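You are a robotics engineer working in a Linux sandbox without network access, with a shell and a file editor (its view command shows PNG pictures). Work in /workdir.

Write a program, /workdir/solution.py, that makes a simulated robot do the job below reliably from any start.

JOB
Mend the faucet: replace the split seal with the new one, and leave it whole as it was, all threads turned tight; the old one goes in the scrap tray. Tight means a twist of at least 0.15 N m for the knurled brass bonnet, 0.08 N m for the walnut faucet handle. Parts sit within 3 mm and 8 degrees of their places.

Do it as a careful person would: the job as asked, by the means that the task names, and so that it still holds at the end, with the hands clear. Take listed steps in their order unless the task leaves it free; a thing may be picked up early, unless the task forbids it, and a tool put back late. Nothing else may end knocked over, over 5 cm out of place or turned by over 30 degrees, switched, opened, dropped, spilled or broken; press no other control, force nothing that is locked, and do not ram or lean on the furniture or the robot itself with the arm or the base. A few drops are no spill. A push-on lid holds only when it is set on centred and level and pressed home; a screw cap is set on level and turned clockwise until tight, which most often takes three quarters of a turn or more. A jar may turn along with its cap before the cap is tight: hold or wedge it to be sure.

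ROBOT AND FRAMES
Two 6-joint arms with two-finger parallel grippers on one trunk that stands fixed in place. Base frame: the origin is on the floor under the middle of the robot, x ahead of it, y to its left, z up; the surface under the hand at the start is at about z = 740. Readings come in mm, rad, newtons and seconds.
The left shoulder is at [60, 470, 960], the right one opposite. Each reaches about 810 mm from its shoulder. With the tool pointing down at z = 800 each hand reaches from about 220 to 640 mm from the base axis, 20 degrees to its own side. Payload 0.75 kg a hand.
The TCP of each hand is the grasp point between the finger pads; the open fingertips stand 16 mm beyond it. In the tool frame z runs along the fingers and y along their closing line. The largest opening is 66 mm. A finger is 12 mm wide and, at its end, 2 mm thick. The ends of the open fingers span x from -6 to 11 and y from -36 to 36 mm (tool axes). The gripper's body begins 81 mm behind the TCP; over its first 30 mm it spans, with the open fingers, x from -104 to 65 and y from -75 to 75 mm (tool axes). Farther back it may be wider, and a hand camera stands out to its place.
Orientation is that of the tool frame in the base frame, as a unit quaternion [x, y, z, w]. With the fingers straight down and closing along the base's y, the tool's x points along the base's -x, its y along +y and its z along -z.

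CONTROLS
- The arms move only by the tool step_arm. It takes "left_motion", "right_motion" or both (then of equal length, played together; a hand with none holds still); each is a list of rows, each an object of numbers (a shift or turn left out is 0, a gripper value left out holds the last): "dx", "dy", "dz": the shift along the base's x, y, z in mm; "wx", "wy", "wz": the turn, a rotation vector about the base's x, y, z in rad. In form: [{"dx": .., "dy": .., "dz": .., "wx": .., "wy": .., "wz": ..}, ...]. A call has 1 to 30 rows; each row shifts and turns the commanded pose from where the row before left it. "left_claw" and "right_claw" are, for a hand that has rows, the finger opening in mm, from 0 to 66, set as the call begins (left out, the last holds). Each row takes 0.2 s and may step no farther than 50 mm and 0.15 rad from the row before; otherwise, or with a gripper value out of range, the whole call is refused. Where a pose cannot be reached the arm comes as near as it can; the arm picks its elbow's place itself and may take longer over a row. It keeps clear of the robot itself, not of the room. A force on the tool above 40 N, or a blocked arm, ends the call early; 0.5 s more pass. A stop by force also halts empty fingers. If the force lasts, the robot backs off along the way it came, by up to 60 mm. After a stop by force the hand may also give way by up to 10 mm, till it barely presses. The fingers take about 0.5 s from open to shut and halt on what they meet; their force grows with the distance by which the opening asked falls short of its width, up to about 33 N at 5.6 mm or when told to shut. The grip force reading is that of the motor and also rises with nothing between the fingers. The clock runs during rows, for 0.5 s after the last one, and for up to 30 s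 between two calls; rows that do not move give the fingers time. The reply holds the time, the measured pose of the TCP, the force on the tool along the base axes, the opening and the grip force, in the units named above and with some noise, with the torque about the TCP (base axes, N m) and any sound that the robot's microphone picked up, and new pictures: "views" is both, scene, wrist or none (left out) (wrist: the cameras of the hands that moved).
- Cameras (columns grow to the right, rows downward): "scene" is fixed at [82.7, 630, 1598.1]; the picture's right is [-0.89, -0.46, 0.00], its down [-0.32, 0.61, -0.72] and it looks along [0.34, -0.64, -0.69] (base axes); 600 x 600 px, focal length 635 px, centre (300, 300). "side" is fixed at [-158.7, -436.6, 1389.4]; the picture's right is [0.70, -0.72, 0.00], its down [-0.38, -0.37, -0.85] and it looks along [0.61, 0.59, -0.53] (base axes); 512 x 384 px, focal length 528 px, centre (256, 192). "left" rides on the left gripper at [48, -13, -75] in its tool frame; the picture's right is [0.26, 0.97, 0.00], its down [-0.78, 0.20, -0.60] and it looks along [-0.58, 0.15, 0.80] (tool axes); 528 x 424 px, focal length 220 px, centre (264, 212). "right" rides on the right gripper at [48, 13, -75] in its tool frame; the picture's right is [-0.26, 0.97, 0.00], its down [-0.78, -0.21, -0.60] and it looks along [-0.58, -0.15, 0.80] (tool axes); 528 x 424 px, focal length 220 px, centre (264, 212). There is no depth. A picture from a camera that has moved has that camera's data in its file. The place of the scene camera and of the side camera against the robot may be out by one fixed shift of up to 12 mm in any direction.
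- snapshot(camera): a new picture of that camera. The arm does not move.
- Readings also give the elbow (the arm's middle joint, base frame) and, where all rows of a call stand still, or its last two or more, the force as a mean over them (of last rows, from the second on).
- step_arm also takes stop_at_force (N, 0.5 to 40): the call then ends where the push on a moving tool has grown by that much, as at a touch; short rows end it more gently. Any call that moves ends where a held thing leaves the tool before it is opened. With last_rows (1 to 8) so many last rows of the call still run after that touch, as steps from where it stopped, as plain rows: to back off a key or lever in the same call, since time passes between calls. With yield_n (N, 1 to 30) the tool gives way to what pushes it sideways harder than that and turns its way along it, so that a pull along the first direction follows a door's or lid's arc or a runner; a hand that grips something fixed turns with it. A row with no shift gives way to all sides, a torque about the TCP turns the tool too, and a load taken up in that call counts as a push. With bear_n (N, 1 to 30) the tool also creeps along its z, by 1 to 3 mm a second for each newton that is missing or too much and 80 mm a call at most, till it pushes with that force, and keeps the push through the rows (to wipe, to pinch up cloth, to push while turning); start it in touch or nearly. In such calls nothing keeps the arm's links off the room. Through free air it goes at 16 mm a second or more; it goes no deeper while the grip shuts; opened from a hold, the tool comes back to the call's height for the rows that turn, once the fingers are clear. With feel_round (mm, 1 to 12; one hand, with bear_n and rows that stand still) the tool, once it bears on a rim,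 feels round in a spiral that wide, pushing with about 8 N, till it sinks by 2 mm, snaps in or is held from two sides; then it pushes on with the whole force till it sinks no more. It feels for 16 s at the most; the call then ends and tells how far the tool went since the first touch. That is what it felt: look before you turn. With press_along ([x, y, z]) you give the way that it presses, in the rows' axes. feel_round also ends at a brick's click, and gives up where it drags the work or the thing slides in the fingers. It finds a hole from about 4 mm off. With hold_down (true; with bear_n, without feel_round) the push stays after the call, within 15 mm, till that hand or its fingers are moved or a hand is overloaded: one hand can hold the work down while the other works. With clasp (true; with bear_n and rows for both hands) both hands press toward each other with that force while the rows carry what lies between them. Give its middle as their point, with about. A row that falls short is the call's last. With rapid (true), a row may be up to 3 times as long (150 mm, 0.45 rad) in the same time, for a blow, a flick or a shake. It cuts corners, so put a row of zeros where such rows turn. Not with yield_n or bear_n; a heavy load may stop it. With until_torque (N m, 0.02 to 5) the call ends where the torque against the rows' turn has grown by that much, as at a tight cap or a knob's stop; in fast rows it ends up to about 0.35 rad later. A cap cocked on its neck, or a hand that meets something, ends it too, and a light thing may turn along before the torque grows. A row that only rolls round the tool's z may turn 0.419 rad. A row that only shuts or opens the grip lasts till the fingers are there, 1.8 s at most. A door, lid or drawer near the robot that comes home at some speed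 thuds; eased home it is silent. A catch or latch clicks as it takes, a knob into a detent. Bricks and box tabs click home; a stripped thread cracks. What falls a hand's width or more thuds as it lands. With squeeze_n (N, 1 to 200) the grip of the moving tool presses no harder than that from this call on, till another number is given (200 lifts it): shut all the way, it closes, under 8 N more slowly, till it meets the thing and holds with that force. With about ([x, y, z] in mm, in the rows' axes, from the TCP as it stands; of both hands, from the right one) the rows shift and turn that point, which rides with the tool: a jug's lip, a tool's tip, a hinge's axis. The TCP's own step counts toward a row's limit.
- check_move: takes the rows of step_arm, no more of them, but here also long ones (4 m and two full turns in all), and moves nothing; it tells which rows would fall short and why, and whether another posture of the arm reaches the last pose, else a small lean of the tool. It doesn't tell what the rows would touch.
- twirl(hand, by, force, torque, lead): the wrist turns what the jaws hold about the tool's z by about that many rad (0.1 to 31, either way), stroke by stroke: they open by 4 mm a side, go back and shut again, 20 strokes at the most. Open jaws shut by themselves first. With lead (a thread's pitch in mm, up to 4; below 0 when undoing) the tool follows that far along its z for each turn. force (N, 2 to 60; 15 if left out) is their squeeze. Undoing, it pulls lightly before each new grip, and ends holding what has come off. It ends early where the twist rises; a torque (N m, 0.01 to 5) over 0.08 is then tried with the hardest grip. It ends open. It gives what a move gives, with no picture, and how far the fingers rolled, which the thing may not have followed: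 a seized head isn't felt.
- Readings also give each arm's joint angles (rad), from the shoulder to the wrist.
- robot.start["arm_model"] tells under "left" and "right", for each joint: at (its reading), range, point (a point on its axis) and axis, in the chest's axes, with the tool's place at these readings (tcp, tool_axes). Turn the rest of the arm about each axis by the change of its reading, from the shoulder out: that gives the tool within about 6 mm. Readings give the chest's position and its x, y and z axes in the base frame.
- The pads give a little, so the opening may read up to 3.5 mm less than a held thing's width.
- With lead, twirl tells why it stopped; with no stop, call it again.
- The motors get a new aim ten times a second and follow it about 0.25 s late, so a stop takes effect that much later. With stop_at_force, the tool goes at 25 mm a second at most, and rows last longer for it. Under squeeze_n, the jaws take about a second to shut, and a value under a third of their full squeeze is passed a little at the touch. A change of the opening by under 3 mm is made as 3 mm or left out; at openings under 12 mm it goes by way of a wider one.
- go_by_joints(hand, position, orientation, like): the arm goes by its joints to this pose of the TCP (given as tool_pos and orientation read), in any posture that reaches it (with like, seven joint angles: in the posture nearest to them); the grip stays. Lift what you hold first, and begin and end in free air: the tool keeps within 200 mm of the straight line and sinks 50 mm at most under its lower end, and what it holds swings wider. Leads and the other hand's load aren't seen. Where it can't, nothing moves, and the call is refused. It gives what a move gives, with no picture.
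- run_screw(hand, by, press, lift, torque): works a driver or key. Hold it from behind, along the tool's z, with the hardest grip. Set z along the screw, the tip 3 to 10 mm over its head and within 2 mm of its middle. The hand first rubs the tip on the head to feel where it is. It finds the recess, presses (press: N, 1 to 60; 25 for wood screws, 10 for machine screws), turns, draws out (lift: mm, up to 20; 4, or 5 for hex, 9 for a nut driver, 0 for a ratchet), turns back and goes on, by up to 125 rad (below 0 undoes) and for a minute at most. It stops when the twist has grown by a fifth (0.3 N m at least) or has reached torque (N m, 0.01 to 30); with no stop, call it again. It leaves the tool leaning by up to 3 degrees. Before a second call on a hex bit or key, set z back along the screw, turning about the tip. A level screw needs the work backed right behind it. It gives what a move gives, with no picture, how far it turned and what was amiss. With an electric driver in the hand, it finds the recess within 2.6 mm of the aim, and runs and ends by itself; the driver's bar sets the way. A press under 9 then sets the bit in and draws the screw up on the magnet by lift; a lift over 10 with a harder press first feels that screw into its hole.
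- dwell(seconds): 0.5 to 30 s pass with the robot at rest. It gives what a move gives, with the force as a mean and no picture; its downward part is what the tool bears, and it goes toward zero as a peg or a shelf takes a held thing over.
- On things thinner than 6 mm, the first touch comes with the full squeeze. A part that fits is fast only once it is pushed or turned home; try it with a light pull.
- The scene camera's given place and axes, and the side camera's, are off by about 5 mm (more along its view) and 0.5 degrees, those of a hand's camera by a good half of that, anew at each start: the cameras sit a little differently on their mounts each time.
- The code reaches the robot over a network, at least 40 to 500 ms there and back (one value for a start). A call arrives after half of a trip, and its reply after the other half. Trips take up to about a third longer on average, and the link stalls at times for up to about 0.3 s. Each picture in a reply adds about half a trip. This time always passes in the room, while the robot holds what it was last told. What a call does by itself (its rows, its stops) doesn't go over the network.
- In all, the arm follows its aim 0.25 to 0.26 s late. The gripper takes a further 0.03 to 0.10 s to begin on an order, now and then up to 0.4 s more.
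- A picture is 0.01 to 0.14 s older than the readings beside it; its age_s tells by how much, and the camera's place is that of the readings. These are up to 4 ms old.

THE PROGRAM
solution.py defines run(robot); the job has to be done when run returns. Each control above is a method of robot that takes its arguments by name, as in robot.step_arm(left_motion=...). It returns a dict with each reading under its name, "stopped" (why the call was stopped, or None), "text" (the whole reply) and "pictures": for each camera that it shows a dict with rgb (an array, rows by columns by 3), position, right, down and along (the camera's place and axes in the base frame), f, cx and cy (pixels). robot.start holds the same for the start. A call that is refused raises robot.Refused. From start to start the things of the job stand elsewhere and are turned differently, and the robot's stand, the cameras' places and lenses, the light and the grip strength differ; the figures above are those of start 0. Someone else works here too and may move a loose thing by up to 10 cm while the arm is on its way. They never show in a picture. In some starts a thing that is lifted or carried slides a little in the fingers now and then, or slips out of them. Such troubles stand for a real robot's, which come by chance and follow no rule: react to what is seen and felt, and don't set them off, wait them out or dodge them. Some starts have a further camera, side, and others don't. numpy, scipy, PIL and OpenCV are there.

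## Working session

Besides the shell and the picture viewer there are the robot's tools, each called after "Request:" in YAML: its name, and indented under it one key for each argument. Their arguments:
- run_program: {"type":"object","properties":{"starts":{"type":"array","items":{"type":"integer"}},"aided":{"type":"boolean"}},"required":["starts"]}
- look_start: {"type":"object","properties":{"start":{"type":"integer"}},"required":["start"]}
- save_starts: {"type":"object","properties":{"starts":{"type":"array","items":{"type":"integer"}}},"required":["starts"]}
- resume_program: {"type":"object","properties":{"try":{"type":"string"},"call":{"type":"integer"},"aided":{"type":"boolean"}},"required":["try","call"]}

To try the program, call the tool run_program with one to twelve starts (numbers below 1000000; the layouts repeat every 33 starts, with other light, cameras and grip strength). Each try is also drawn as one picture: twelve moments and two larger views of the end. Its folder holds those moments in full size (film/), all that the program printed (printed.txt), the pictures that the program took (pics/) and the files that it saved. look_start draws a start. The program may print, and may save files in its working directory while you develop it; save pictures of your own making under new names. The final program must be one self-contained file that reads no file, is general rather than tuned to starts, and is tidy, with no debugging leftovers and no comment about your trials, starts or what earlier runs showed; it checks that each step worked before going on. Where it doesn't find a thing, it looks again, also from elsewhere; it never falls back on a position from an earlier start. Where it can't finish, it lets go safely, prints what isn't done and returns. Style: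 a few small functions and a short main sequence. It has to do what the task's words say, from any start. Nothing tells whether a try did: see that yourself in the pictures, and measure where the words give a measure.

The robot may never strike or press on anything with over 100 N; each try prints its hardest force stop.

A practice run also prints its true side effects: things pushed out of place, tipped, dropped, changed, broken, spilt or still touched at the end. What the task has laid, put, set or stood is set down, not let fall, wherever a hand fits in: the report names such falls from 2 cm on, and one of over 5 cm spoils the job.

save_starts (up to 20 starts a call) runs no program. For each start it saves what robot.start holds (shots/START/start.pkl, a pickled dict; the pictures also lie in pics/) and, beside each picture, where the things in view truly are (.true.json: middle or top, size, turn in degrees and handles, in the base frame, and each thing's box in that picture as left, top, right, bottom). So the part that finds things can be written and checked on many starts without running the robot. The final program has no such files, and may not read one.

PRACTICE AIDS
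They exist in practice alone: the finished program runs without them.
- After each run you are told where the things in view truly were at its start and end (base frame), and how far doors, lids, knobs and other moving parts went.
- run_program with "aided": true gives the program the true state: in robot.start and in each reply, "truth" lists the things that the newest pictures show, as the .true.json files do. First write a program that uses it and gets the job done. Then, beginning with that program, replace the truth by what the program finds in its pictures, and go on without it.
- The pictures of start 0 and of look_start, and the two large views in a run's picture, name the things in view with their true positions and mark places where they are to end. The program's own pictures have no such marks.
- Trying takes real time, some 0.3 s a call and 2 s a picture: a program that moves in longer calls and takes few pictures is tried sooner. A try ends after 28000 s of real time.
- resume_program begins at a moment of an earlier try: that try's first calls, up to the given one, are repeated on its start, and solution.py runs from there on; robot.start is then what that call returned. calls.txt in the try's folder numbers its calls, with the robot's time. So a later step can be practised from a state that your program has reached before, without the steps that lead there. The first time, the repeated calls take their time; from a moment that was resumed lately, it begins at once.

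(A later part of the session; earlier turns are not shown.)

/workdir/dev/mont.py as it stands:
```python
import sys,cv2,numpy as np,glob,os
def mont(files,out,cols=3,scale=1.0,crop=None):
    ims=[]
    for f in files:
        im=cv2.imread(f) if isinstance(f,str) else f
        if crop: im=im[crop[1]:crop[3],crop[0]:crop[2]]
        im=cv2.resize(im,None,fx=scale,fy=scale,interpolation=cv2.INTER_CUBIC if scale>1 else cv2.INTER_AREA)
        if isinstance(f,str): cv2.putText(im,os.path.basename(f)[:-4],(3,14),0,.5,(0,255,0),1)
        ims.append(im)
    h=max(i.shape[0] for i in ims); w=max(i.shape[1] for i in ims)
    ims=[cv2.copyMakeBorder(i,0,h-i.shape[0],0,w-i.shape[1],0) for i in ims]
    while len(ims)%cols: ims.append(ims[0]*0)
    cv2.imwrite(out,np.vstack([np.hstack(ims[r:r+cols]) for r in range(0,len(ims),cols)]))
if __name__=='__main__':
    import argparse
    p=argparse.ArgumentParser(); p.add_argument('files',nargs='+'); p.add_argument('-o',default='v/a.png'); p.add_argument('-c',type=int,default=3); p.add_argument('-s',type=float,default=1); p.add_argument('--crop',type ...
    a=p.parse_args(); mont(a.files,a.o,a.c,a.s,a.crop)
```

```bash
cd /workdir && cat src/20_edges.py src/25_seeing.py src/30_arm.py
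```

```text
# ---------------------------------------------------------------- pictures and edges

class View:
    """A picture of a hand's camera, with the joint angles at which it was taken."""

    def __init__(self, picture, q, width):
        self.rgb = picture["rgb"].astype(np.float32)
        self.lens = picture["f"]
        self.centre = np.array([picture["cx"], picture["cy"]]) - 0.5
        self.q, self.width = q, width
        self.pose, self.focal = np.eye(4), self.lens
        self.marks = self.tones = None

    def project(self, points, pose=None, focal=None):
        pose = self.pose if pose is None else pose
        seen = (points - pose[:3, 3]) @ pose[:3, :3]
        return self.centre + (focal or self.focal) * seen[..., :2] / np.maximum(seen[..., 2:], 1.0)


def sample(image, pixels, outside=np.nan):
    flat = pixels.reshape(-1, pixels.shape[-2], 2).astype(np.float32)
    values = cv2.remap(image, flat[..., 0], flat[..., 1], cv2.INTER_LINEAR, borderValue=[outside] * 4)
    return values.reshape(pixels.shape[:-1] + image.shape[2:])


def line(a, b, bright, count):
    """Edge samples from a to b: rows of (point, direction, way to the bright side)."""
    a, b = np.array(a, float), np.array(b, float)
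    share = 0.05 + 0.9 * (np.arange(count)[:, None] + 0.5) / count
    return np.stack(np.broadcast_arrays(a + share * (b - a), unit(b - a), np.array(bright, float)), 1)


def rim(centre, radius, count, outward=1):
    """Edge samples round a level circle."""
    c = circle(count)
    return np.stack([centre + radius * c, c[:, [1, 0, 2]] * [-1, 1, 0], outward * c], 1)


def find_edges(view, image, edges, reach, pose=None):
    """Search across each edge for the step in brightness. Gives its pixel, normal and height."""
    at = view.project(edges[:, 0], pose)
    along = unit(view.project(edges[:, 0] + 0.1 * edges[:, 1], pose) - at)
    normal = along[:, ::-1] * [1, -1]
    normal *= np.sign(((view.project(edges[:, 0] + 0.1 * edges[:, 2], pose) - at) * normal).sum(1))[:, None]
    steps = np.arange(-reach - 1.5, reach + 1.6, 0.25)
    across = at[:, None] + normal[:, None] * steps[:, None]
    profile = np.mean([sample(image, across + side * along[:, None]) for side in (-0.8, 0, 0.8)], 0)
    rise, steps = profile[:, 6:] - profile[:, :-6], steps[3:-3]
    rise[~np.isfinite(rise).all(1)] = 0
    best = (rise * np.exp(-0.5 * (steps / reach / 1.3) ** 2)).argmax(1)
    height = rise[np.arange(len(best)), best]
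    weight = np.clip(rise - 0.5 * height[:, None], 0, None) * (np.abs(steps - steps[best, None]) < 1.6)
    offset = (weight * steps).sum(1) / (weight.sum(1) + 1e-6)
    return at + normal * offset[:, None], normal, height


def mark(view, image, edges, reach, least, pose=None):
    """The edges that show in the picture, as (model points, pixels, normals)."""
    pixels, normals, heights = find_edges(view, image, edges, reach, pose)
    shown = heights > least
    return edges[shown, 0], pixels[shown], normals[shown]


def misfit(view, marks, pose=None, focal=None):
    points, pixels, normals = marks
    return ((view.project(points, pose, focal) - pixels) * normals).sum(1)


def robust_fit(residuals, spread, start=None, scale=0.3):
    """Least squares that shrugs off stray edges, with each unknown held near 0 by its spread."""
    spread = np.array(spread, float)

    def terms(x):
        r = residuals(x * spread)
        return np.r_[np.sign(r) * scale * np.sqrt(np.log1p((r / scale) ** 2)), x]
    first = np.zeros(len(spread)) if start is None else start / spread
    return least_squares(terms, first, max_nfev=30, xtol=1e-4, ftol=1e-5).x * spread


# ---------------------------------------------------------------- seeing the parts

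WOOD = (5.1, 0.25, 0.4)


def tones(view):
    """The picture as (lightness, red over green, green over blue), each measured against the table's wood."""
    if view.tones is None:
        logs = np.log(cv2.GaussianBlur(view.rgb, (0, 0), 0.7) + 12)
        image = logs @ np.float32([[1 / 3, 1, 0], [1 / 3, -1, 1], [1 / 3, 0, -1]])
        seen = image[::4, ::4].reshape(-1, 3)
        seen = seen[(np.abs(seen - WOOD) < (0.7, 0.2, 0.22)).all(1)]
        view.tones = image - np.float32(np.median(seen, 0) if len(seen) > 200 else WOOD)
    return view.tones


def is_wood(t):
    return (np.abs(t[..., 0]) < 0.45) & (np.abs(t[..., 1]) < 0.1) & (np.abs(t[..., 2]) < 0.12)


def likeness(view, colour):
    middle, spread = np.float32(colour)
    return np.exp(-0.5 * (((tones(view) - middle) / spread) ** 2).sum(-1) ** 2 / 2)


def outline(part, eye):
    """What shows of a part from the eye, in its own frame: points on edges, their directions, points on faces."""
    a = np.array([circle(part.sides) * radius + [0, 0, z] for radius, z in part.profile])
    b = np.roll(a, -1, 1)
    facing = ((eye - a[:-1]) * np.cross(b[1:] - a[:-1], a[1:] - b[:-1])).sum(-1) > 0
    creases, flanks = facing[1:] | facing[:-1], facing != np.roll(facing, 1, 1)
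    ends = zip(np.r_[a[1:-1][creases], a[:-1][flanks]], np.r_[b[1:-1][creases], a[1:][flanks]])
    edges = np.concatenate([line(p, q, p, int(norm(q - p) / 3) + 1) for p, q in ends])
    faces = (a[1:] + a[:-1] + b[1:] + b[:-1]) / 4
    return edges[:, 0], edges[:, 1], faces[1:-1][facing[1:-1]]


def fit_part(view, part, guess, spread, rounds=8):
    """Shift and turn a part about its gripped middle till its edges and colour match the picture.

    The spread says how far it may be from the guess, along and about the guess's axes.
    Gives a score from 0 to 1 and the part's frame.
    """
    image, like = tones(view) * np.float32([1, 1.5, 1.5]), likeness(view, part.colour)
    slopes = [cv2.Sobel(image, -1, *order, scale=1 / 8) for order in ((1, 0), (0, 1))]
    pivot, spread, random = np.array([0, 0, part.level]), np.array(spread, float), np.random.default_rng(0)
    best, T = np.zeros(6), guess
    for size in 1.2 * 0.6 ** np.arange(rounds):
        points, ways, faces = outline(part, carry(inverse(T), view.pose[:3, 3]))
        trials = np.r_[[best], best + size * random.standard_normal((int(300 + 1500 * size), 6))]
        turns = guess[:3, :3] @ Rotation.from_euler("XYZ", (trials * spread)[:, 3:]).as_matrix()
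        feet = carry(guess, pivot + (trials * spread)[:, :3]) - turns @ pivot
        at, ahead, inside = [view.project(p @ turns.transpose(0, 2, 1) + feet[:, None]) for p in (points, points + ways, faces)]
        along = unit(ahead - at)
        step = norm(sample(slopes[0], at, 0) * along[..., 1:] - sample(slopes[1], at, 0) * along[..., :1], axis=-1)
        scores = (step / (step + 0.07)).mean(1) * np.sqrt(sample(like, inside, 0).mean(1))
        i = (scores * (1 - 0.01 * (trials ** 2 * (spread > 0)).sum(1))).argmax()
        best, T = trials[i], frame(turns[i], feet[i])
    return scores[i], T


# ---------------------------------------------------------------- an arm

# Errors of the readings: base shift and turn, offsets of joints 2 to 6, camera shift and turn, edge bias.
ERROR_SPREAD = np.r_[40, 40, 20, 0.006, 0.006, 0.05, 0.012, 0.012, 0.06, 0.04, 0.07, 4, 4, 5, [0.005] * 3, 0.15]
# How far the command has to lead each joint to move it backward or forward, against weight and friction.
USUAL_LEAD = np.array([[-2, -28, -12, -3, -4, -5], [2, -3, -1, 3, 3, 5]]) * 1e-3
OPEN = 66.0


class Arm:
    """One arm with its camera. It moves to true poses, allowing for reading errors and joint friction."""

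    def __init__(self, robot, hand):
        self.robot, self.hand = robot, hand
        self.chain = Chain(robot.start, hand)
        self.q = self.chain.at
        self.base = frame(np.eye(3), [0, 0, -740.0])
        self.errors = np.zeros(len(ERROR_SPREAD))
        self.lead = USUAL_LEAD.copy()
        self.read(robot.start)
        self.mount = inverse(self.chain.forward(self.q)) @ self.stated(robot.start["pictures"][hand])
        self.aim, self.pose, self.lost = None, None, True
        self.plate_views, self.finger_view = [], None

    @staticmethod
    def stated(picture):
        return frame(squared_up([picture["right"], picture["down"], picture["along"]]), picture["position"])

    def read(self, reply):
        self.reply = reply
        self.width = reply[self.hand + "_width"]
        turned = Rotation.from_quat(reply[self.hand + "_orientation"]).as_matrix()
        guess = np.delete(reply[self.hand + "_joint angles"], 2)
        q = self.chain.solve(frame(turned, reply[self.hand + "_tool_pos"]), guess)
        self.q = guess if q is None else q

    def tool(self, q=None, errors=None):
        """Where the tool truly is at the readings q."""
        q, e = self.q if q is None else q, self.errors if errors is None else errors
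        return shifted(e[:6]) @ self.base @ self.chain.forward(q + np.r_[0, e[6:11]])

    def camera_mount(self, errors=None):
        e = self.errors if errors is None else errors
        return frame(self.mount[:3, :3] @ turn(e[14:17]), self.mount[:3, 3] + e[11:14])

    def shoulder(self):
        return carry(shifted(self.errors[:6]) @ self.base, self.chain.points[1])

    def bearing(self, place):
        way = place[:2] - self.shoulder()[:2]
        return np.arctan2(way[1], way[0])

    def frame_of(self, pose, point=(0, 0, 0)):
        """The tool's frame that puts the given point of the tool at the pose."""
        R = turn([0, 0, self.bearing(pose) + pose[3]]) @ turn([0, -pose[4], 0]) @ DOWN
        return frame(R, pose[:3] - R @ point)

    def joints(self, pose, point=(0, 0, 0), near=None):
        """The readings that go with a pose; None where the arm would be stretched or at a stop."""
        offsets = np.r_[0, self.errors[6:11]]
        T = inverse(shifted(self.errors[:6]) @ self.base) @ self.frame_of(pose, point)
        if near is None:
            way = T[:2, 3] - self.chain.points[0, :2]
            near = np.array([abs(np.arctan2(way[1], way[0])), 0.3, 1.5, 0, 1.2, self.side() * pose[3]])
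        q = self.chain.solve(T, near + offsets)
        if q is None:
            return None
        q, (low, high) = q - offsets, self.chain.limits.T
        return q if q[2] > 0.5 and q[4] > 0.2 and (q > low + 0.08).all() and (q < high - 0.08).all() else None

    def side(self):
        return 1 if self.hand == "left" else -1

    def jump(self, pose):
        """Go by the joints through free air. After this the command is known exactly."""
        self.pose, self.lost = np.array(pose, float), False
        self.aim = self.joints(self.pose)
        T = self.chain.forward(self.aim)
        self.read(self.robot.go_by_joints(
            hand=self.hand, position=T[:3, 3].tolist(), like=np.insert(self.aim, 2, 0).tolist(),
            orientation=Rotation.from_matrix(T[:3, :3]).as_quat().tolist()))

    def at(self, point=(0, 0, 0)):
        return carry(self.tool(), point)

    def play(self, aims, claw=None, **options):
        """Command a series of joint angles."""
        frames = [self.chain.forward(aim) for aim in [self.aim] + list(aims)]
        rows = []
        for a, b in zip(frames, frames[1:]):
            step = difference(a, b)
            count = int(max(norm(step[:3]) / 48, norm(step[3:]) / 0.145)) + 1
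            rows += [dict(zip(("dx", "dy", "dz", "wx", "wy", "wz"), (step / count).tolist()))] * count
        if claw is not None:
            options[self.hand + "_claw"] = float(claw)
        self.aim = aims[-1]
        for first in range(0, len(rows), 30):
            self.read(self.robot.step_arm(**{self.hand + "_motion": rows[first:first + 30]}, **options))
            if self.reply["stopped"]:
                note('STOP', self.reply['stopped']) #D
                self.aim = self.q + self.lead.mean(0) * [0, 1, 1, 0, 0, 0]
                self.lost = True
                if "until_torque" not in options:
                    raise Trouble("the %s arm met something" % self.hand)
                return

    def move(self, pose, point=(0, 0, 0), free=True, step=25.0, **options):
        """Take a point of the tool straight to a pose. Gives by how much it fell short."""
        pose, point = np.array(pose, float), np.array(point, float)
        start = self.pose.copy()
        start[:3] = self.at(point)
        change = pose - start
        count = int(max(norm(change[:3]) / step, norm(change[3:]) / 0.13)) + 1
        q, lead, way, aims = self.q, self.aim - self.q, np.zeros(6), []
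        for i in range(count):
            ahead = self.joints(start + change * (i + 1) / count, point, q)
            if ahead is None:
                raise Trouble("the %s arm does not reach that far" % self.hand)
            moving = np.abs(ahead - q) > 0.001
            way = np.where(moving, np.sign(ahead - q), way)
            lead = np.where(way == 0, lead, np.where(way > 0, self.lead[1], self.lead[0]))
            aims.append(ahead + lead)
            q = ahead
        self.pose = np.r_[self.frame_of(pose, point)[:3, 3], pose[3:]]
        self.play(aims + aims[-1:], **options)
        if free:
            self.lead += 0.45 * (q - self.q) * [way < 0, way > 0]
            self.lead = np.clip(self.lead, USUAL_LEAD - 0.02, USUAL_LEAD + 0.02)
        miss = pose[:3] - self.at(point)
        note('move', self.hand[0], pose, 'miss', miss, 'dq', (q - self.q) * 1e3, 'F', self.reply[self.hand + '_ft_force'], 'Tz', self.reply[self.hand + '_wrist_torque'][2], 'w', self.width) #D
        return miss

    def settle(self, pose, point=(0, 0, 0), within=1.0, tries=6, **options):
        for _ in range(tries):
            miss = self.move(pose, point, **options)
            if norm(miss) < within:
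                break
        return miss

    def claw(self, opening, force=200):
        self.play([self.aim] * (3 if opening else 6), opening, squeeze_n=force)
        note('claw', opening, force, 'w', self.width, self.reply[self.hand + '_grasp_force']) #D
        return self.width

    def look(self):
        picture = self.robot.snapshot(camera=self.hand)["pictures"][self.hand]
        q = self.chain.solve(self.stated(picture) @ inverse(self.mount), self.q)
        view = View(picture, self.q if q is None else q, self.width)
        view.pose = self.tool(view.q) @ self.camera_mount()
        keep(self, view) #D
        return view
```

```bash
cd /workdir && cat src/40_faucet.py src/50_table.py
```

```text
# ---------------------------------------------------------------- finding the faucet, calibrating the arms

# Rods (from, to, radius) that cover the faucet: body, spout, bonnet, handle and the upright.
FAUCET_RODS = [((45, 0, 78), (-28, 0, 78), 17), ((-25, 0, 75), (-48, 0, 30), 9), ((0, 0, 80), (0, 0, 122), 18),
               ((0, 0, 120), (0, 0, 200), 17), ((54, -12, 0), (54, -12, 90), 14), ((54, 12, 0), (54, 12, 90), 14)]


def finger_edges(width):
    """The outline of both fingers near their tips, in the tool's frame."""
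    edges = []
    for s in (-1, 1):
        y = s * (width / 2 + 0.07)
        edges += [line([7.0, y, TIP], [0.2, y, TIP], [0, -s / 2, 1], 8),
                  line([-2.02, y + s * 0.18, 14], [-9.54, y + s * 2.21, -8], [-1, -s, 0], 16),
                  line([9.08, y + s * 3.13, 13], [13.38, y + s * 12.14, -8], [1, 0, 1], 16)]
    return np.concatenate(edges)


def plate_edges(eye):
    """The edges of the faucet's dark foot plate, its label and its bolts that show from this place."""
    edges = []

    def side(a, b, outward, count, top):
        z = 2.2 if np.dot(eye[:2] - a, outward) > 0 else top
        edges.append(line([*a, z], [*b, z], [*outward, 0], count))
    side((-50, -45), (-50, 45), (-1, 0), 30, 6.9)
    for s in (-1, 1):
        side((60, s * 24), (60, s * 45), (1, 0), 7, 6.9)
        side((-50, s * 45), (-16, s * 45), (0, s), 13, 6.9)
        side((16, s * 45), (60, s * 45), (0, s), 13, 6.9)
        side((-12, s * 67.1), (12, s * 67.1), (0, s), 8, 3.5)
        side((s * 12.2, 49), (s * 12.2, 67), (s, 0), 6, 3.5)
        side((s * 12.2, -49), (s * 12.2, -67), (s, 0), 6, 3.5)
        edges += [line([-47.5, s * 35.4, 8.8], [-30.6, s * 35.4, 8.8], [0, -s, 0], 6),
                  line([-39.05 + s * 8.43, -35.4, 8.8], [-39.05 + s * 8.43, 35.4, 8.8], [-s, 0, 0], 24),
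                  rim([0, s * 56.95, 6.5], 4.4, 10, -1)]
    edges = np.concatenate(edges)
    rays = unit(edges[:, 0] - eye)
    hidden = [norm(np.cross(rays, ball - eye), axis=1) < radius
              for a, b, radius in FAUCET_RODS for ball in np.linspace(a, b, 8)]
    return edges[~np.any(hidden, 0)]


def match_plate(view, low, high, angles):
    """Search a part of the table for the foot plate. Gives the score and the plate's frame."""
    places = grid(np.arange(low[0] - 80, high[0] + 81, 2), np.arange(low[1] - 80, high[1] + 81, 2), [6])[:, :, 0]
    image = sample(view.rgb, view.project(places), 130.0)
    around = grid(np.arange(-80, 81, 2), np.arange(-80, 81, 2), [0])[:, :, 0]
    best = (0.0, np.eye(4))
    for angle in angles:
        x, y, _ = np.moveaxis(around @ turn([0, 0, angle]), -1, 0)
        plate, margin = [(abs(x - 5) < 55 + m) & (abs(y) < 45 + m) | (abs(x) < 12 + m) & (abs(y) < 67 + m) for m in (0, 10)]
        pattern = np.where(plate[..., None], (75, 85, 90), (230, 180, 115)).astype(np.float32)
        pattern[(abs(x + 39) < 8) & (abs(y) < 35) | (np.hypot(x, abs(y) - 57) < 4.5)] = 255
        mask = margin & (x < 45) & ((abs(y) > 16) | (x < -52))
        score = cv2.matchTemplate(image, pattern, cv2.TM_CCOEFF_NORMED, mask=mask.astype(np.float32))
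        score[~(np.abs(score) <= 1)] = 0
        i, j = np.unravel_index(score.argmax(), score.shape)
        if score[i, j] > best[0]:
            best = (score[i, j], frame(turn([0, 0, angle]), places[i + 40, j + 40] * [1, 1, 0]))
    return best


def fit_plate(view, pose, reaches=(5, 3, 2, 2)):
    """Fit the camera's pose to the plate's edges and note them in the view. Gives the pose, or None."""
    red = view.rgb[..., 0].copy()
    for reach in reaches:
        marks = mark(view, red, plate_edges(pose[:3, 3]), reach, 35, pose)
        if len(marks[0]) < 80:
            return None
        step = robust_fit(lambda x: misfit(view, marks, shifted(x) @ pose), [10] * 3 + [0.1] * 3, scale=0.12 * reach)
        pose = shifted(step) @ pose
    agreed = np.abs(misfit(view, marks, pose)) < 0.5
    note('plate', agreed.sum(), len(agreed)) #D
    if agreed.sum() < 80 or agreed.mean() < 0.75:
        return None
    view.marks = tuple(m[agreed] for m in marks)
    return pose


def fit_fingers(arm, views):
    """The fingers stay put in the pictures, so the brightest of these shows their outline."""
    view = arm.finger_view = copy.copy(views[0])
    red = np.max([v.rgb[..., 0] for v in views], 0)
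    errors = arm.errors.copy()

    def mount(shift):
        errors[11:14] = shift
        return arm.camera_mount(errors)
    shift = np.zeros(3)
    for reach in (16, 10, 6, 4, 2, 2):
        view.marks = mark(view, red, finger_edges(view.width), reach, 35, mount(shift))
        shift = robust_fit(lambda x: misfit(view, view.marks, mount(x)), ERROR_SPREAD[11:14], shift, 0.15 * reach)
    agreed = np.abs(misfit(view, view.marks, mount(shift))) < 1
    note('fingers', shift, agreed.sum()) #D
    if agreed.sum() < 50:
        raise Trouble("the fingers do not show in the %s camera" % arm.hand)


def fit_errors(arm, scale=0.3):
    """Find the reading errors that explain all pictures of the plate and of the fingers."""
    def residuals(e):
        mount = arm.camera_mount(e)
        misfits = [misfit(v, v.marks, arm.tool(v.q, e) @ mount) for v in arm.plate_views]
        if arm.finger_view:
            misfits += [misfit(arm.finger_view, arm.finger_view.marks, mount)] * 2
        return np.concatenate(misfits) + e[17]
    for s in (10.0, scale):
        arm.errors = robust_fit(residuals, ERROR_SPREAD, arm.errors, s)
    note('errors', len(arm.plate_views), 'med', np.median(np.abs(residuals(arm.errors))), arm.errors[:3], arm.errors[3:11] * 57.3, arm.errors[11:14], arm.errors[14:17] * 57.3) #D


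def learn_from(arm, view):
    """Add a picture to the arm's calibration, if it shows the plate."""
    pose = fit_plate(view, view.pose) if len(arm.plate_views) > 3 else None
    if pose is None:
        plate = match_plate(view, (-40, -40), (40, 40), np.radians([-8, -4, 0, 4, 8]))[1]
        pose = fit_plate(view, inverse(plate) @ view.pose)
    if pose is not None:
        arm.plate_views.append(view)
        fit_errors(arm)
        view.pose = arm.tool(view.q) @ arm.camera_mount()
    return pose is not None


def find_faucet(left, right):
    """Look round with the left hand till the plate shows, and put both arms into the faucet's frame."""
    lookouts = [(280, 170, 320, 0.3, 0), (300, 60, 320, 0.8, 0.1), (300, 280, 320, 0.3, 0), (250, 120, 330, -0.4, 0)]
    for angles in (range(-12, 13, 4), range(0, 360, 6)):
        for pose in lookouts:
            left.move(pose)
            view = left.look()
            score, plate = match_plate(view, (230, -150), (620, 380), np.radians(angles))
            note('match', score, plate[:2, 3]) #D
            if score > 0.45 and fit_plate(view, inverse(plate) @ view.pose) is not None:
                for arm in (left, right):
                    arm.base = inverse(plate) @ arm.base
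                left.plate_views.append(view)
                fit_errors(left)
                return view
    raise Trouble("the faucet is nowhere to be seen")


def calibrate(arm):
    """Look at the plate from several poses. Gives the pictures."""
    out = unit(np.r_[-arm.shoulder()[:2], 0])
    across = np.array([-out[1], out[0], 0])
    least = max(0, norm(arm.shoulder()[:2]) - 600)
    views = []
    for back, aside, height, yaw, tilt in [(90, 0, 270, -0.9, 0), (70, -50, 270, 0.9, 0), (100, 60, 270, 1.8, 0),
                                           (90, 50, 260, 0, 0.3), (150, 50, 170, -0.3, 0), (150, -50, 170, 0.3, 0),
                                           (120, 0, 260, 0, -0.15)]:
        pose = np.r_[across * aside * arm.side() - out * (back + least), yaw * arm.side(), tilt] + [0, 0, height, 0, 0]
        if arm.joints(pose) is not None:
            arm.move(pose)
            views.append(arm.look())
            learn_from(arm, views[-1])
    if len(arm.plate_views) < 3:
        raise Trouble("the %s camera sees too little of the faucet" % arm.hand)
    fit_fingers(arm, views)
    fit_errors(arm)
    for view in views:
        view.pose = arm.tool(view.q) @ arm.camera_mount()
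    return views


# ---------------------------------------------------------------- the table

CELL = 4.0
CELLS = grid(np.arange(-330, 261, CELL), np.arange(-460, 441, CELL), [0])[:, :, 0]
# Boxes (low corner, high corner, widens with the opening) that cover a hand, in the tool's frame.
HAND_BOXES = [((-7, -4, -5), (12, 4, TIP), 1), ((-18, -18, -50), (27, 18, -5), 1), ((-18, -38, -81), (20, 38, -50), 1),
              ((-28, -75, -112), (24, 75, -81), 0), ((-42, -40, -230), (42, 40, -112), 0),
              ((-105, -25, -135), (-28, 25, -88), 0), ((20, -28, -92), (62, 28, -62), 0)]


def hand_points(width):
    points = []
    for low, high, widens in HAND_BOXES:
        spread = np.array([0, widens * width / 2, 0])
        sides = [np.linspace(a, b, int((b - a) / 13) + 2) for a, b in zip(low - spread, high + spread)]
        points.append(grid(*sides).reshape(-1, 3))
    return np.concatenate(points)


def rod_points(a, b, radius):
    way = unit(np.subtract(b, a))
    first = unit(np.cross(way, [0.1, 1, 0.1]))
    ring = circle(10) @ np.array([first, np.cross(way, first), way]) * radius
    return (np.linspace(a, b, int(norm(np.subtract(b, a)) / 7) + 2)[:, None] + ring).reshape(-1, 3)


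class Table:
    """What is known of the table: bare wood, things that stand in the way, and where the parts are."""

    def __init__(self, views):
        self.views = list(views)
        self.bare = np.any([is_wood(sample(tones(v), v.project(CELLS))) for v in views], 0)
        self.bare = ndimage.binary_opening(self.bare, np.ones((3, 3)))
        x, y = CELLS[..., 0], CELLS[..., 1]
        self.plate = (abs(x - 5) < 62) & (abs(y) < 52) | (abs(x) < 19) & (abs(y) < 74)
        self.bare &= ~self.plate
        self.places = {}
        self.mounted = [BONNET, HANDLE]
        self.tray = None

    def clear(self, place, radius=26):
        self.bare |= (norm(CELLS[..., :2] - place[:2], axis=-1) < radius) & ~self.plate

    def obstacles(self, but=None):
        """Points on all that a hand must not meet. What is not wood is taken as low, but the leaflet slopes up."""
        covered = ~self.bare & ~self.plate
        for place in self.places.values():
            covered &= norm(CELLS[..., :2] - place[:2], axis=-1) > 20
        covered = ndimage.binary_opening(covered, np.ones((2, 2)))
        tray = norm(CELLS[..., :2] - self.tray[:2], axis=-1) < 82 if self.tray is not None else covered & False
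        leaflet = ndimage.binary_opening(covered & ~tray & (CELLS[..., 0] > 66), np.ones((10, 10)))
        heights = np.where(leaflet, np.minimum(np.cumsum(leaflet, 0) * CELL * 2.8, 270), np.where(tray, 27, 48))
        if but is SCRAP:
            covered &= ~tray
        points = [np.c_[CELLS[covered][:, :2], heights[covered]], CELLS[self.plate] + [0, 0, 6]]
        points += [rod_points(*rod) for rod in FAUCET_RODS[:2] + FAUCET_RODS[4:] + [((0, 0, 80), (0, 0, 143), 11)]]
        standing = [(part, np.array([0, 0, part.seat])) for part in self.mounted] + list(self.places.items())
        points += [rod_points(at, at + [0, 0, part.height], part.radius) for part, at in standing if part is not but]
        return cKDTree(np.concatenate(points))


def room(arm, pose, point, width, obstacles):
    """How far the hand stays from everything at this pose, up to 25 mm."""
    points = carry(arm.frame_of(pose, point), hand_points(width))
    return min(obstacles.query(points, distance_upper_bound=25)[0].min(), 25)


def plan(arm, place, tilts, point_at, width, obstacles):
    """The easiest pose that brings the tool's point_at(tilt) to a place from above, and its cost."""
    best = (np.inf, None)
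    for tilt in tilts:
        for yaw in sorted(np.linspace(-2.8, 2.8, 17), key=abs):
            cost = 25 * abs(tilt) + 2 * abs(yaw)
            if cost >= best[0]:
                break
            poses = [np.r_[place[:2], place[2] + rise, yaw, tilt] for rise in (0, 45)]
            gap = min(room(arm, pose, point_at(tilt), width, obstacles) for pose in poses)
            cost += 1.5 * (25 - gap)
            if gap > 6 and cost < best[0] and all(arm.joints(pose, point_at(tilt)) is not None for pose in poses):
                best = (cost, poses[0])
    return best


def free_spot(table, part, users):
    """A bare spot near the faucet where each of the users (arm, tilts) can set the part down or take it."""
    gap = ndimage.distance_transform_edt(table.bare) * CELL
    cost = 0.25 * norm(CELLS[..., :2], axis=-1) + 1.5 * np.maximum(60 - gap, 0) + np.maximum(CELLS[..., 0], 0)
    cost[(gap < 24) | (norm(CELLS[..., :2], axis=-1) < 105)] = np.inf
    for other, place in table.places.items():
        if other is not part:
            away = norm(CELLS[..., :2] - place[:2], axis=-1)
            cost += np.maximum(95 - away, 0) + np.where(away < 42, np.inf, 0)
    for arm, _ in users:
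        reach = norm(CELLS[..., :2] - arm.shoulder()[:2], axis=-1)
        cost += np.maximum(reach - (500 if len(users) == 1 else 570), 0) + np.maximum(340 - reach, 0)
    obstacles = table.obstacles(but=part)
    for _ in range(12):
        spot = CELLS.reshape(-1, 3)[cost.argmin()]
        if np.isfinite(cost.min()) and all(
                plan(arm, spot, tilts, part.point, part.opening, obstacles)[1] is not None for arm, tilts in users):
            return spot
        cost[norm(CELLS - spot, axis=-1) < 22] = np.inf
    raise Trouble("there is no room on the table for the " + part.name)
```

```bash
cd /workdir && cat dev/e7.py dev/debug.py dev/core.py
```

```text
NAMES={HANDLE:'walnut faucet handle',BONNET:'knurled brass bonnet',RING:'white friction ring',OLD_SEAL:'split seal',NEW_SEAL:'new seal',SCRAP:'scrap tray'}
F0=np.zeros(3)
def true(part):
    t=TRUTH[NAMES[part]]; return np.r_[t['centre'][:2],t['foot_top_z'][0]]-F0
def lift(arm, height, point):
    pose=np.r_[arm.at(point)[:2],height,arm.pose[3:]]
    while arm.joints(pose,point) is None: pose[:2]+=10*unit(arm.shoulder()[:2]-pose[:2])
    return pose
def travel(arm,table,pose,point):
    height=(228 if HANDLE in table.mounted else 160)
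    if arm.at(point)[2]<height-10: arm.move(lift(arm,height,point),point)
    over=np.r_[pose[:2],max(height,pose[2]),pose[3:]]
    while arm.joints(over,point) is None: over[:2]+=10*unit(arm.shoulder()[:2]-over[:2])
    arm.move(over,point); 
    if arm.lost: arm.jump(arm.pose)
    arm.move(pose,point)
def stance(arm,part):
    for tilt,span in [(0,1.6),(.07,1.3),(.14,1.1),(.21,1.0),(.28,.9),(.35,.8)]:
        poses=[(0,0,STEM_TOP+22,0,tilt)]+[(0,0,part.seat+16,s*span,tilt) for s in(-1,1) if part.torque]
        if all(arm.joints(np.array(p,float),part.point(tilt)) is not None for p in poses): return tilt,span
    raise Trouble('reach')
def draw_off(arm,part,point):
    while arm.at(point)[2]<STEM_TOP+3:
        arm.move([0,0,arm.at(point)[2]+7,*arm.pose[3:]],point,free=False,step=4)
    arm.move([0,0,STEM_TOP+15,*arm.pose[3:]],point); tag('held '+part.name); arm.look()
def unscrew(arm,table,part):
    tag('unscrew '+part.name)
    tilt,span=stance(arm,part); point=part.point(tilt); z=part.seat; note('stance',tilt,span)
    arm.claw(part.opening+6); travel(arm,table,np.array([0,0,z+45,0,tilt]),point); learn_from(arm,arm.look())
    arm.move([0,0,z,0,tilt],point); arm.look()
    for stroke in range(20):
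        arm.settle([0,0,z,-span,tilt],point,1.3,3); arm.claw(0); h=arm.at(point)[2]
        if stroke==0:
            for a in (.03,.06,.1,.15,.2,.3,.45,.6): arm.move([0,0,z,-span+a,tilt],point,free=False)
        z+=1.6*span/np.pi
        arm.move([0,0,z,span,tilt],point,free=False)
        arm.move([0,0,z+7,span,tilt],point,free=False); rise=arm.at(point)[2]-h; note('stroke',stroke,'rise',rise)
        if rise>4: break
        arm.move([0,0,z,span,tilt],point,free=False); arm.claw(part.opening)
    table.mounted.remove(part)
    arm.move([0,0,arm.at(point)[2]+2,0,tilt],point,free=False)
    draw_off(arm,part,point); return tilt
def take_ring(arm,table,part):
    tag('take '+part.name)
    tilt,span=stance(arm,part); point=part.point(tilt)
    arm.claw(part.opening); travel(arm,table,np.array([0,0,STEM_TOP+8,0,tilt]),point); learn_from(arm,arm.look())
    arm.settle([0,0,part.seat,0,tilt],point,.8,8); arm.look(); arm.claw(0,part.force); arm.look()
    draw_off(arm,part,point); return tilt
def set_down(arm,table,part,tilt,spot,tilts=None):
    tag('set '+part.name); point=part.point(tilt)
    cost,pose=plan(arm,spot,tilts or [tilt],lambda t:point,part.opening,table.obstacles(but=SCRAP if tilts else part)); note('plan',cost,pose)
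    travel(arm,table,pose+[0,0,40,0,0],point); arm.look()
    arm.move(pose+[0,0,8,0,0],point); arm.move(pose-[0,0,2,0,0],point,free=False,step=3); arm.look(); arm.claw(part.opening)
    arm.move(pose+[0,0,45,0,0],point); tag('stands '+part.name); arm.look(); table.places[part]=spot; note('truly',true(part),'wanted',spot)
def pick(arm,table,part,tilts):
    tag('pick '+part.name); place=true(part); place[2]=0
    cost,pose=plan(arm,place,tilts,part.point,part.opening,table.obstacles(but=part)); note('plan',cost,pose); point=part.point(pose[4])
    arm.claw(part.opening); travel(arm,table,pose+[0,0,45,0,0],point); arm.look(); pose[:2]=true(part)[:2]
    arm.move(pose+[0,0,12,0,0],point); arm.settle(pose,point,.9); arm.look(); arm.claw(0,part.force); arm.move(pose+[0,0,40,0,0],point); tag('held '+part.name); arm.look()
    del table.places[part]; table.clear(place); return pose[4]
def put_on(arm,table,part,tilt):
    tag('put '+part.name); point=part.point(tilt)
    travel(arm,table,np.array([0,0,STEM_TOP+15,0,tilt]),point); learn_from(arm,arm.look())
    arm.settle([0,0,STEM_TOP+3,0,tilt],point,.8); arm.look(); note('truly',true(part),'thought',arm.at(point))
    end=part.seat+(3 if part.torque else -2)
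    while True:
        z=max(arm.at(point)[2]-7,end); miss=arm.move([0,0,z,0,tilt],point,free=False,step=3)
        if z==end or miss[2]<-4: break
    arm.look(); note('truly',true(part),'thought',arm.at(point))
def leave(arm,part,tilt):
    point=part.point(tilt); arm.claw(part.opening); arm.move([0,0,part.seat+45,*arm.pose[3:]],point); tag('on '+part.name); arm.look(); note('truly',true(part))
def screw(arm,table,part,tilt):
    tag('screw '+part.name); point=part.point(tilt); span=stance(arm,part)[1]; start=0
    for stroke in range(16):
        for a in np.linspace(start,-span,1 if stroke<4 else 12,endpoint=False)[::-1]*-1+start-span if 0 else np.linspace(start,-span,2 if stroke<5 else 13)[1:]:
            arm.move([0,0,arm.at(point)[2]-2.5,a,tilt],point,free=False)
            if abs(arm.reply['left_wrist_torque'][2])>part.torque+.2: break
        else:
            z=arm.at(point)[2]; arm.claw(part.opening); arm.settle([0,0,z,span,tilt],point,1.3,3); arm.claw(0); start=span; continue
        break
    note(arm.reply['text'][-500:]); table.mounted.append(part); leave(arm,part,tilt)
def rest(arm,table):
    travel(arm,table,np.r_[arm.shoulder()[:2]+[200,-70*arm.side()],300,0,0],np.array([0,0,TIP]))
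ANY=[0,.12,-.12,.25,-.25,.38,-.38,.5]
def run(robot):
    left,right=Arm(robot,'left'),Arm(robot,'right')
    F0[:]=[*TRUTH[NAMES[HANDLE]]['centre'][:2],740]
    right.jump([250,-400,320,0,0]); left.jump([280,170,340,0.3,0])
    tag('survey'); find_faucet(left,right); table=Table(calibrate(left)); table.tray=true(SCRAP); table.places[NEW_SEAL]=true(NEW_SEAL)
    tilts={}
    for part in (HANDLE,BONNET,RING):
        tilts[part]=t=(unscrew if part.torque else take_ring)(left,table,part); set_down(left,table,part,t,free_spot(table,part,[(left,[t])]))
    t=take_ring(left,table,OLD_SEAL); spot=table.tray+[0,0,4]; ready=False
    def change():
        nonlocal ready
        rest(left,table)
        if not ready:
            tag('survey'); right.base=shifted(left.errors[:6]*[0,0,0,0,0,0])@right.base; right.pose[:3]=right.at(); calibrate(right); ready=True
    if plan(left,spot,ANY,lambda _:OLD_SEAL.point(t),30,table.obstacles(but=SCRAP))[1] is not None: set_down(left,table,OLD_SEAL,t,spot,ANY)
    else:
        set_down(left,table,OLD_SEAL,t,free_spot(table,OLD_SEAL,[(left,[t]),(right,ANY)])); change()
        t2=pick(right,table,OLD_SEAL,ANY); set_down(right,table,OLD_SEAL,t2,spot,ANY)
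    del table.places[OLD_SEAL]
    direct=[t,t+.1,t+.2]
    if plan(left,true(NEW_SEAL),direct,NEW_SEAL.point,38,table.obstacles(but=NEW_SEAL))[1] is None:
        change(); t2=pick(right,table,NEW_SEAL,ANY); set_down(right,table,NEW_SEAL,t2,free_spot(table,NEW_SEAL,[(right,[t2]),(left,direct)]))
    if ready: rest(right,table)
    t=pick(left,table,NEW_SEAL,direct); put_on(left,table,NEW_SEAL,t); leave(left,NEW_SEAL,t)
    t=pick(left,table,RING,[tilts[RING]]); put_on(left,table,RING,t); leave(left,RING,t)
    for part in (BONNET,HANDLE):
        t=pick(left,table,part,[tilts[part]]); put_on(left,table,part,t); screw(left,table,part,t)
    rest(left,table)


import pickle as _pk, time as _tm, traceback as _tb
np.set_printoptions(precision=1, suppress=True, linewidth=250)
_NOTES, _VIEWS, TRUTH, _STATE = [], [], {}, {'calls': 0, 'tag': ''}
def note(*a):
    _NOTES.append('%d ' % _STATE['calls'] + ' '.join(('%.2f' % x if isinstance(x, (float, np.floating)) else str(x)) for x in a))
def tag(t):
    _STATE['tag'] = t; note('##', t)
def keep(arm, view):
    note('view', len(_VIEWS), _STATE['tag'])
    _VIEWS.append(dict(view=view, tag=_STATE['tag'], hand=arm.hand, tool=arm.tool(view.q), truth=dict(TRUTH), call=_STATE['calls']))
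class Proxy:
    def __init__(s, robot):
        s._r, s.start, s.Refused = robot, robot.start, robot.Refused; s._see(robot.start)
    def _see(s, r):
        for t in r.get('truth') or []: TRUTH[t['name']] = t
        if 'sound' in r.get('text', '') or 'hear' in r.get('text', ''): note('SOUND', [l for l in r['text'].split('\n') if 'sound' in l or 'hear' in l])
    def __getattr__(s, name):
        def call(**kw):
            r = getattr(s._r, name)(**kw); _STATE['calls'] += 1; s._see(r); return r
        return call
_run = run
def run(robot):
    t0 = _tm.process_time()
    try: _run(Proxy(robot))
    except Exception: note(_tb.format_exc()); print(_tb.format_exc()[-900:])
    open('notes.txt', 'w').write('\n'.join(_NOTES) + '\n')
    for v in _VIEWS:
        w = v.pop('view'); v.update(rgb=w.rgb.astype('u1'), pose=w.pose, q=w.q, width=w.width)
    _pk.dump(_VIEWS, open('views.pkl', 'wb'))
    print('cpu %.0f s, %d views' % (_tm.process_time() - t0, len(_VIEWS)))
import glob,pickle,sys,json
sys.path.insert(0,'/workdir/dev')
for _f in sorted(glob.glob('/workdir/src/*.py')): exec(compile(open(_f).read(),_f,'exec'))
from mont import mont
np.set_printoptions(precision=2,suppress=True,linewidth=200)
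def truth(i):
    th={}
    for f in glob.glob(f'/workdir/shots/{i%33}/pics/*.true.json'):
        for t in json.load(open(f))['things']: th[t['name']]=t
    return th
def campose(p): return frame(squared_up([p['right'],p['down'],p['along']]),p['position'])
def toolpose(r,h): return frame(Rotation.from_quat(r[h+'_orientation']).as_matrix(),r[h+'_tool_pos'])
def show(view,pts=(),s=3,c=None,size=(520,400),gamma=1,pose=None,px=()):
    im=cv2.resize((255*(view.rgb[...,::-1]/255)**gamma).astype('u1'),None,fx=s,fy=s,interpolation=cv2.INTER_CUBIC)
    uv=view.project(np.array(pts).reshape(-1,3),pose)
    for a in uv: cv2.circle(im,tuple(map(int,np.clip((a+.5)*s,-9999,9999))),1,(0,255,0),-1)
    for a in px: cv2.circle(im,tuple(map(int,(a+.5)*s)),1,(255,0,255),-1)
    c=uv.mean(0) if c is None else np.array(c)
    return cv2.getRectSubPix(im,size,tuple(map(float,c*s)))
def note(*a): pass
def tag(*a): pass
def load(run):
    out=[]
    for i,d in enumerate(pickle.load(open(f'/workdir/runs/{run}/views.pkl','rb'))):
        v=View(dict(rgb=d['rgb'],f=220.4,cx=264.,cy=212.),d['q'],d['width']); v.__dict__.update({k:d[k] for k in d if k!='rgb'}); v.i=i; out.append(v)
    return out
def drawfit(v,part,T,txt='',s=3,size=(260,260)):
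    p,_,f=outline(part,carry(inverse(T),v.pose[:3,3])); im=show(v,carry(T,p),s=s,size=size,gamma=.7)
    for k,l in enumerate(txt.split('\n')): cv2.putText(im,l,(3,13+14*k),0,.42,(255,0,0),1)
    return im
NAMES={HANDLE:'walnut faucet handle',BONNET:'knurled brass bonnet',RING:'white friction ring',OLD_SEAL:'split seal',NEW_SEAL:'new seal'}
```

View /workdir/start0/pics/000_scene.png

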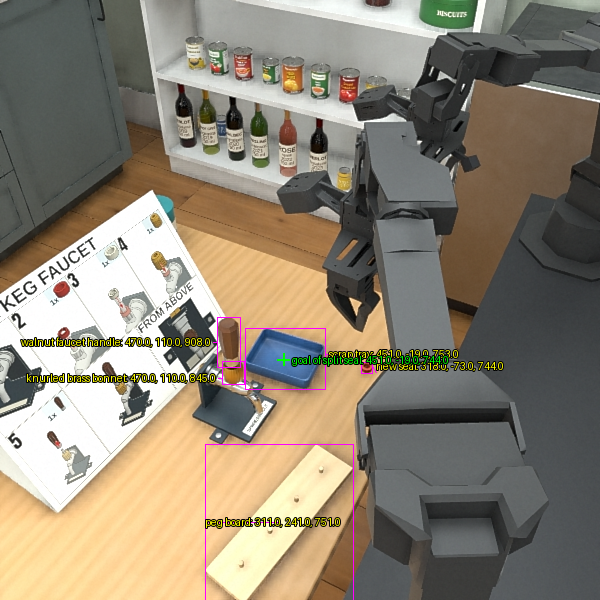

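```bash
cd /workdir && ls runs runs/013* runs/016* | head -80; cat dev/m5.py dev/mont.py dev/ortho.py; cat dev/e9.py; cat runs/013*/printed.txt | tail -40
```

```text
runs:
003_start0
004_start0
005_start0
006_start0
007_start0
008_start0
009_start1
009_start13
009_start21
009_start24
009_start25
009_start3
009_start30
009_start6
010_start24
011_start24
012_start24
012_start3
013_start3
014_start24
014_start3
015_start3
016_start24

runs/013_start3:
calls.txt
film
film.png
notes.txt
pics
printed.txt
solution.py
views.pkl

runs/016_start24:
calls.txt
film
film.png
notes.txt
out.pkl
pics
printed.txt
solution.py
views.pkl
from core import *
import time
V=load('013_start3')
for v in V: v.pose[2,3]+=2.2; v.tool[2,3]+=2.2
F0=np.array([370,60,740.]); ims=[]
for v in V[8:]:
    if v.tag=='survey': continue
    part=[p for p in NAMES if v.tag.endswith(p.name)][0]
    t=v.truth[NAMES[part]]; c=np.r_[t['centre'][:2],t['foot_top_z'][0]]-F0
    t0=time.time()
    if part.fills(v.width):
        G=v.tool@frame(DOWN,part.point(0)); sp=[2,.4,2,.015,.15,.3*(part is HANDLE)]
    else: G=frame(np.eye(3),c+[2,-2,0]); sp=[3,3,0.0 if c[2]<10 else 2,0,0,.3*(part is HANDLE)]
    s,T=fit_part(v,part,G,sp); D=inverse(G)@T
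    txt='%d %s\n%.2f %s\ntilt %.1f'%(v.i,v.tag,s,np.round(T[:3,3]-c,1),np.degrees(np.arctan2(D[0,2],D[2,2])))+('\n'+str(np.round(D[:3,3],1)) if part.fills(v.width) else '')
    print(txt.replace('\n',' ')) if part.fills(v.width) or c[2]>10 else 0; ims.append(drawfit(v,part,T,txt,s=1.7 if part.torque else 3,size=(190,230)))
print(time.time()-t0)
mont(ims,'v/a.png',10,1)
import sys,cv2,numpy as np,glob,os
def mont(files,out,cols=3,scale=1.0,crop=None):
    ims=[]
    for f in files:
        im=cv2.imread(f) if isinstance(f,str) else f
        if crop: im=im[crop[1]:crop[3],crop[0]:crop[2]]
        im=cv2.resize(im,None,fx=scale,fy=scale,interpolation=cv2.INTER_CUBIC if scale>1 else cv2.INTER_AREA)
        if isinstance(f,str): cv2.putText(im,os.path.basename(f)[:-4],(3,14),0,.5,(0,255,0),1)
        ims.append(im)
    h=max(i.shape[0] for i in ims); w=max(i.shape[1] for i in ims)
    ims=[cv2.copyMakeBorder(i,0,h-i.shape[0],0,w-i.shape[1],0) for i in ims]
    while len(ims)%cols: ims.append(ims[0]*0)
    cv2.imwrite(out,np.vstack([np.hstack(ims[r:r+cols]) for r in range(0,len(ims),cols)]))
if __name__=='__main__':
    import argparse
    p=argparse.ArgumentParser(); p.add_argument('files',nargs='+'); p.add_argument('-o',default='v/a.png'); p.add_argument('-c',type=int,default=3); p.add_argument('-s',type=float,default=1); p.add_argument('--crop',type=int,nargs=4)
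    a=p.parse_args(); mont(a.files,a.o,a.c,a.s,a.crop)
import pickle,sys,numpy as np,cv2
sys.path.insert(0,'dev')
from mont import mont
def proj(p,P):
    d=np.asarray(P,float)-p['position']; z=d@p['along']
    return np.stack([p['cx']+p['f']*(d@p['right'])/z,p['cy']+p['f']*(d@p['down'])/z],-1)
def ortho(p,c,z,half=100,s=3):
    g=(np.arange(2*half*s)+.5)/s-half
    X,Y=np.meshgrid(g,g,indexing='ij')
    uv=proj(p,np.stack([c[0]-X,c[1]-Y,X*0+z],-1)).astype('f4')
    im=cv2.remap(p['rgb'][...,::-1].copy(),uv[...,0]-.5,uv[...,1]-.5,cv2.INTER_CUBIC)
    for k in range(0,2*half+1,20):
        cv2.line(im,(k*s,0),(k*s,8),(0,255,0)); cv2.line(im,(0,k*s),(8,k*s),(0,255,0))
    cv2.drawMarker(im,(half*s,half*s),(0,255,0))
    return im
if __name__=='__main__':
    L=pickle.load(open('runs/003_start0/log.pkl','rb'))
    P=[r['pictures']['left'] for t,r in L if 'left' in r['pictures']]
    ims=[ortho(P[i],(470,110),748) for i in (2,3,5,7,9)]+[ortho(L[0][1]['pictures']['scene'],(470,110),748)]
    mont(ims,'v/a.png',3)
def run(robot):
    a=Arm(robot,'left'); out=[]
    a.jump([400,100,280,0,0]); a.jump([300,30,150,0,0]); q0=a.aim.copy(); T0=a.chain.forward(q0)
    def rec(tag,d): out.append((tag,d,(np.delete(a.reply['left_joint angles'],2)-q0)*1e3,a.reply['left_tool_pos']-T0[:3,3],a.reply['time_s'],a.reply['left_wrist_torque']))
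    def go(d,tag=None):
        q=q0+np.array(d)*1e-3; T=a.chain.forward(q)
        a.read(robot.go_by_joints(hand='left', position=T[:3, 3].tolist(), like=np.insert(q, 2, 0).tolist(), orientation=Rotation.from_matrix(T[:3, :3]).as_quat().tolist()))
        if tag: rec(tag,d)
    go(-40)
    for k in range(-10,11): go(k,'up')
    for k in range(10,-11,-1): go(k,'down')
    for k in range(6): go(-40); go(0,'rep')
    for k in range(8): go(-40); go(k,'from-')
    for k in range(8): go(40); go(k,'from+')
    print(a.reply['text'][:300])
    _pk.dump(out,open('out.pkl','wb'))
cpu 15 s, 75 views
```

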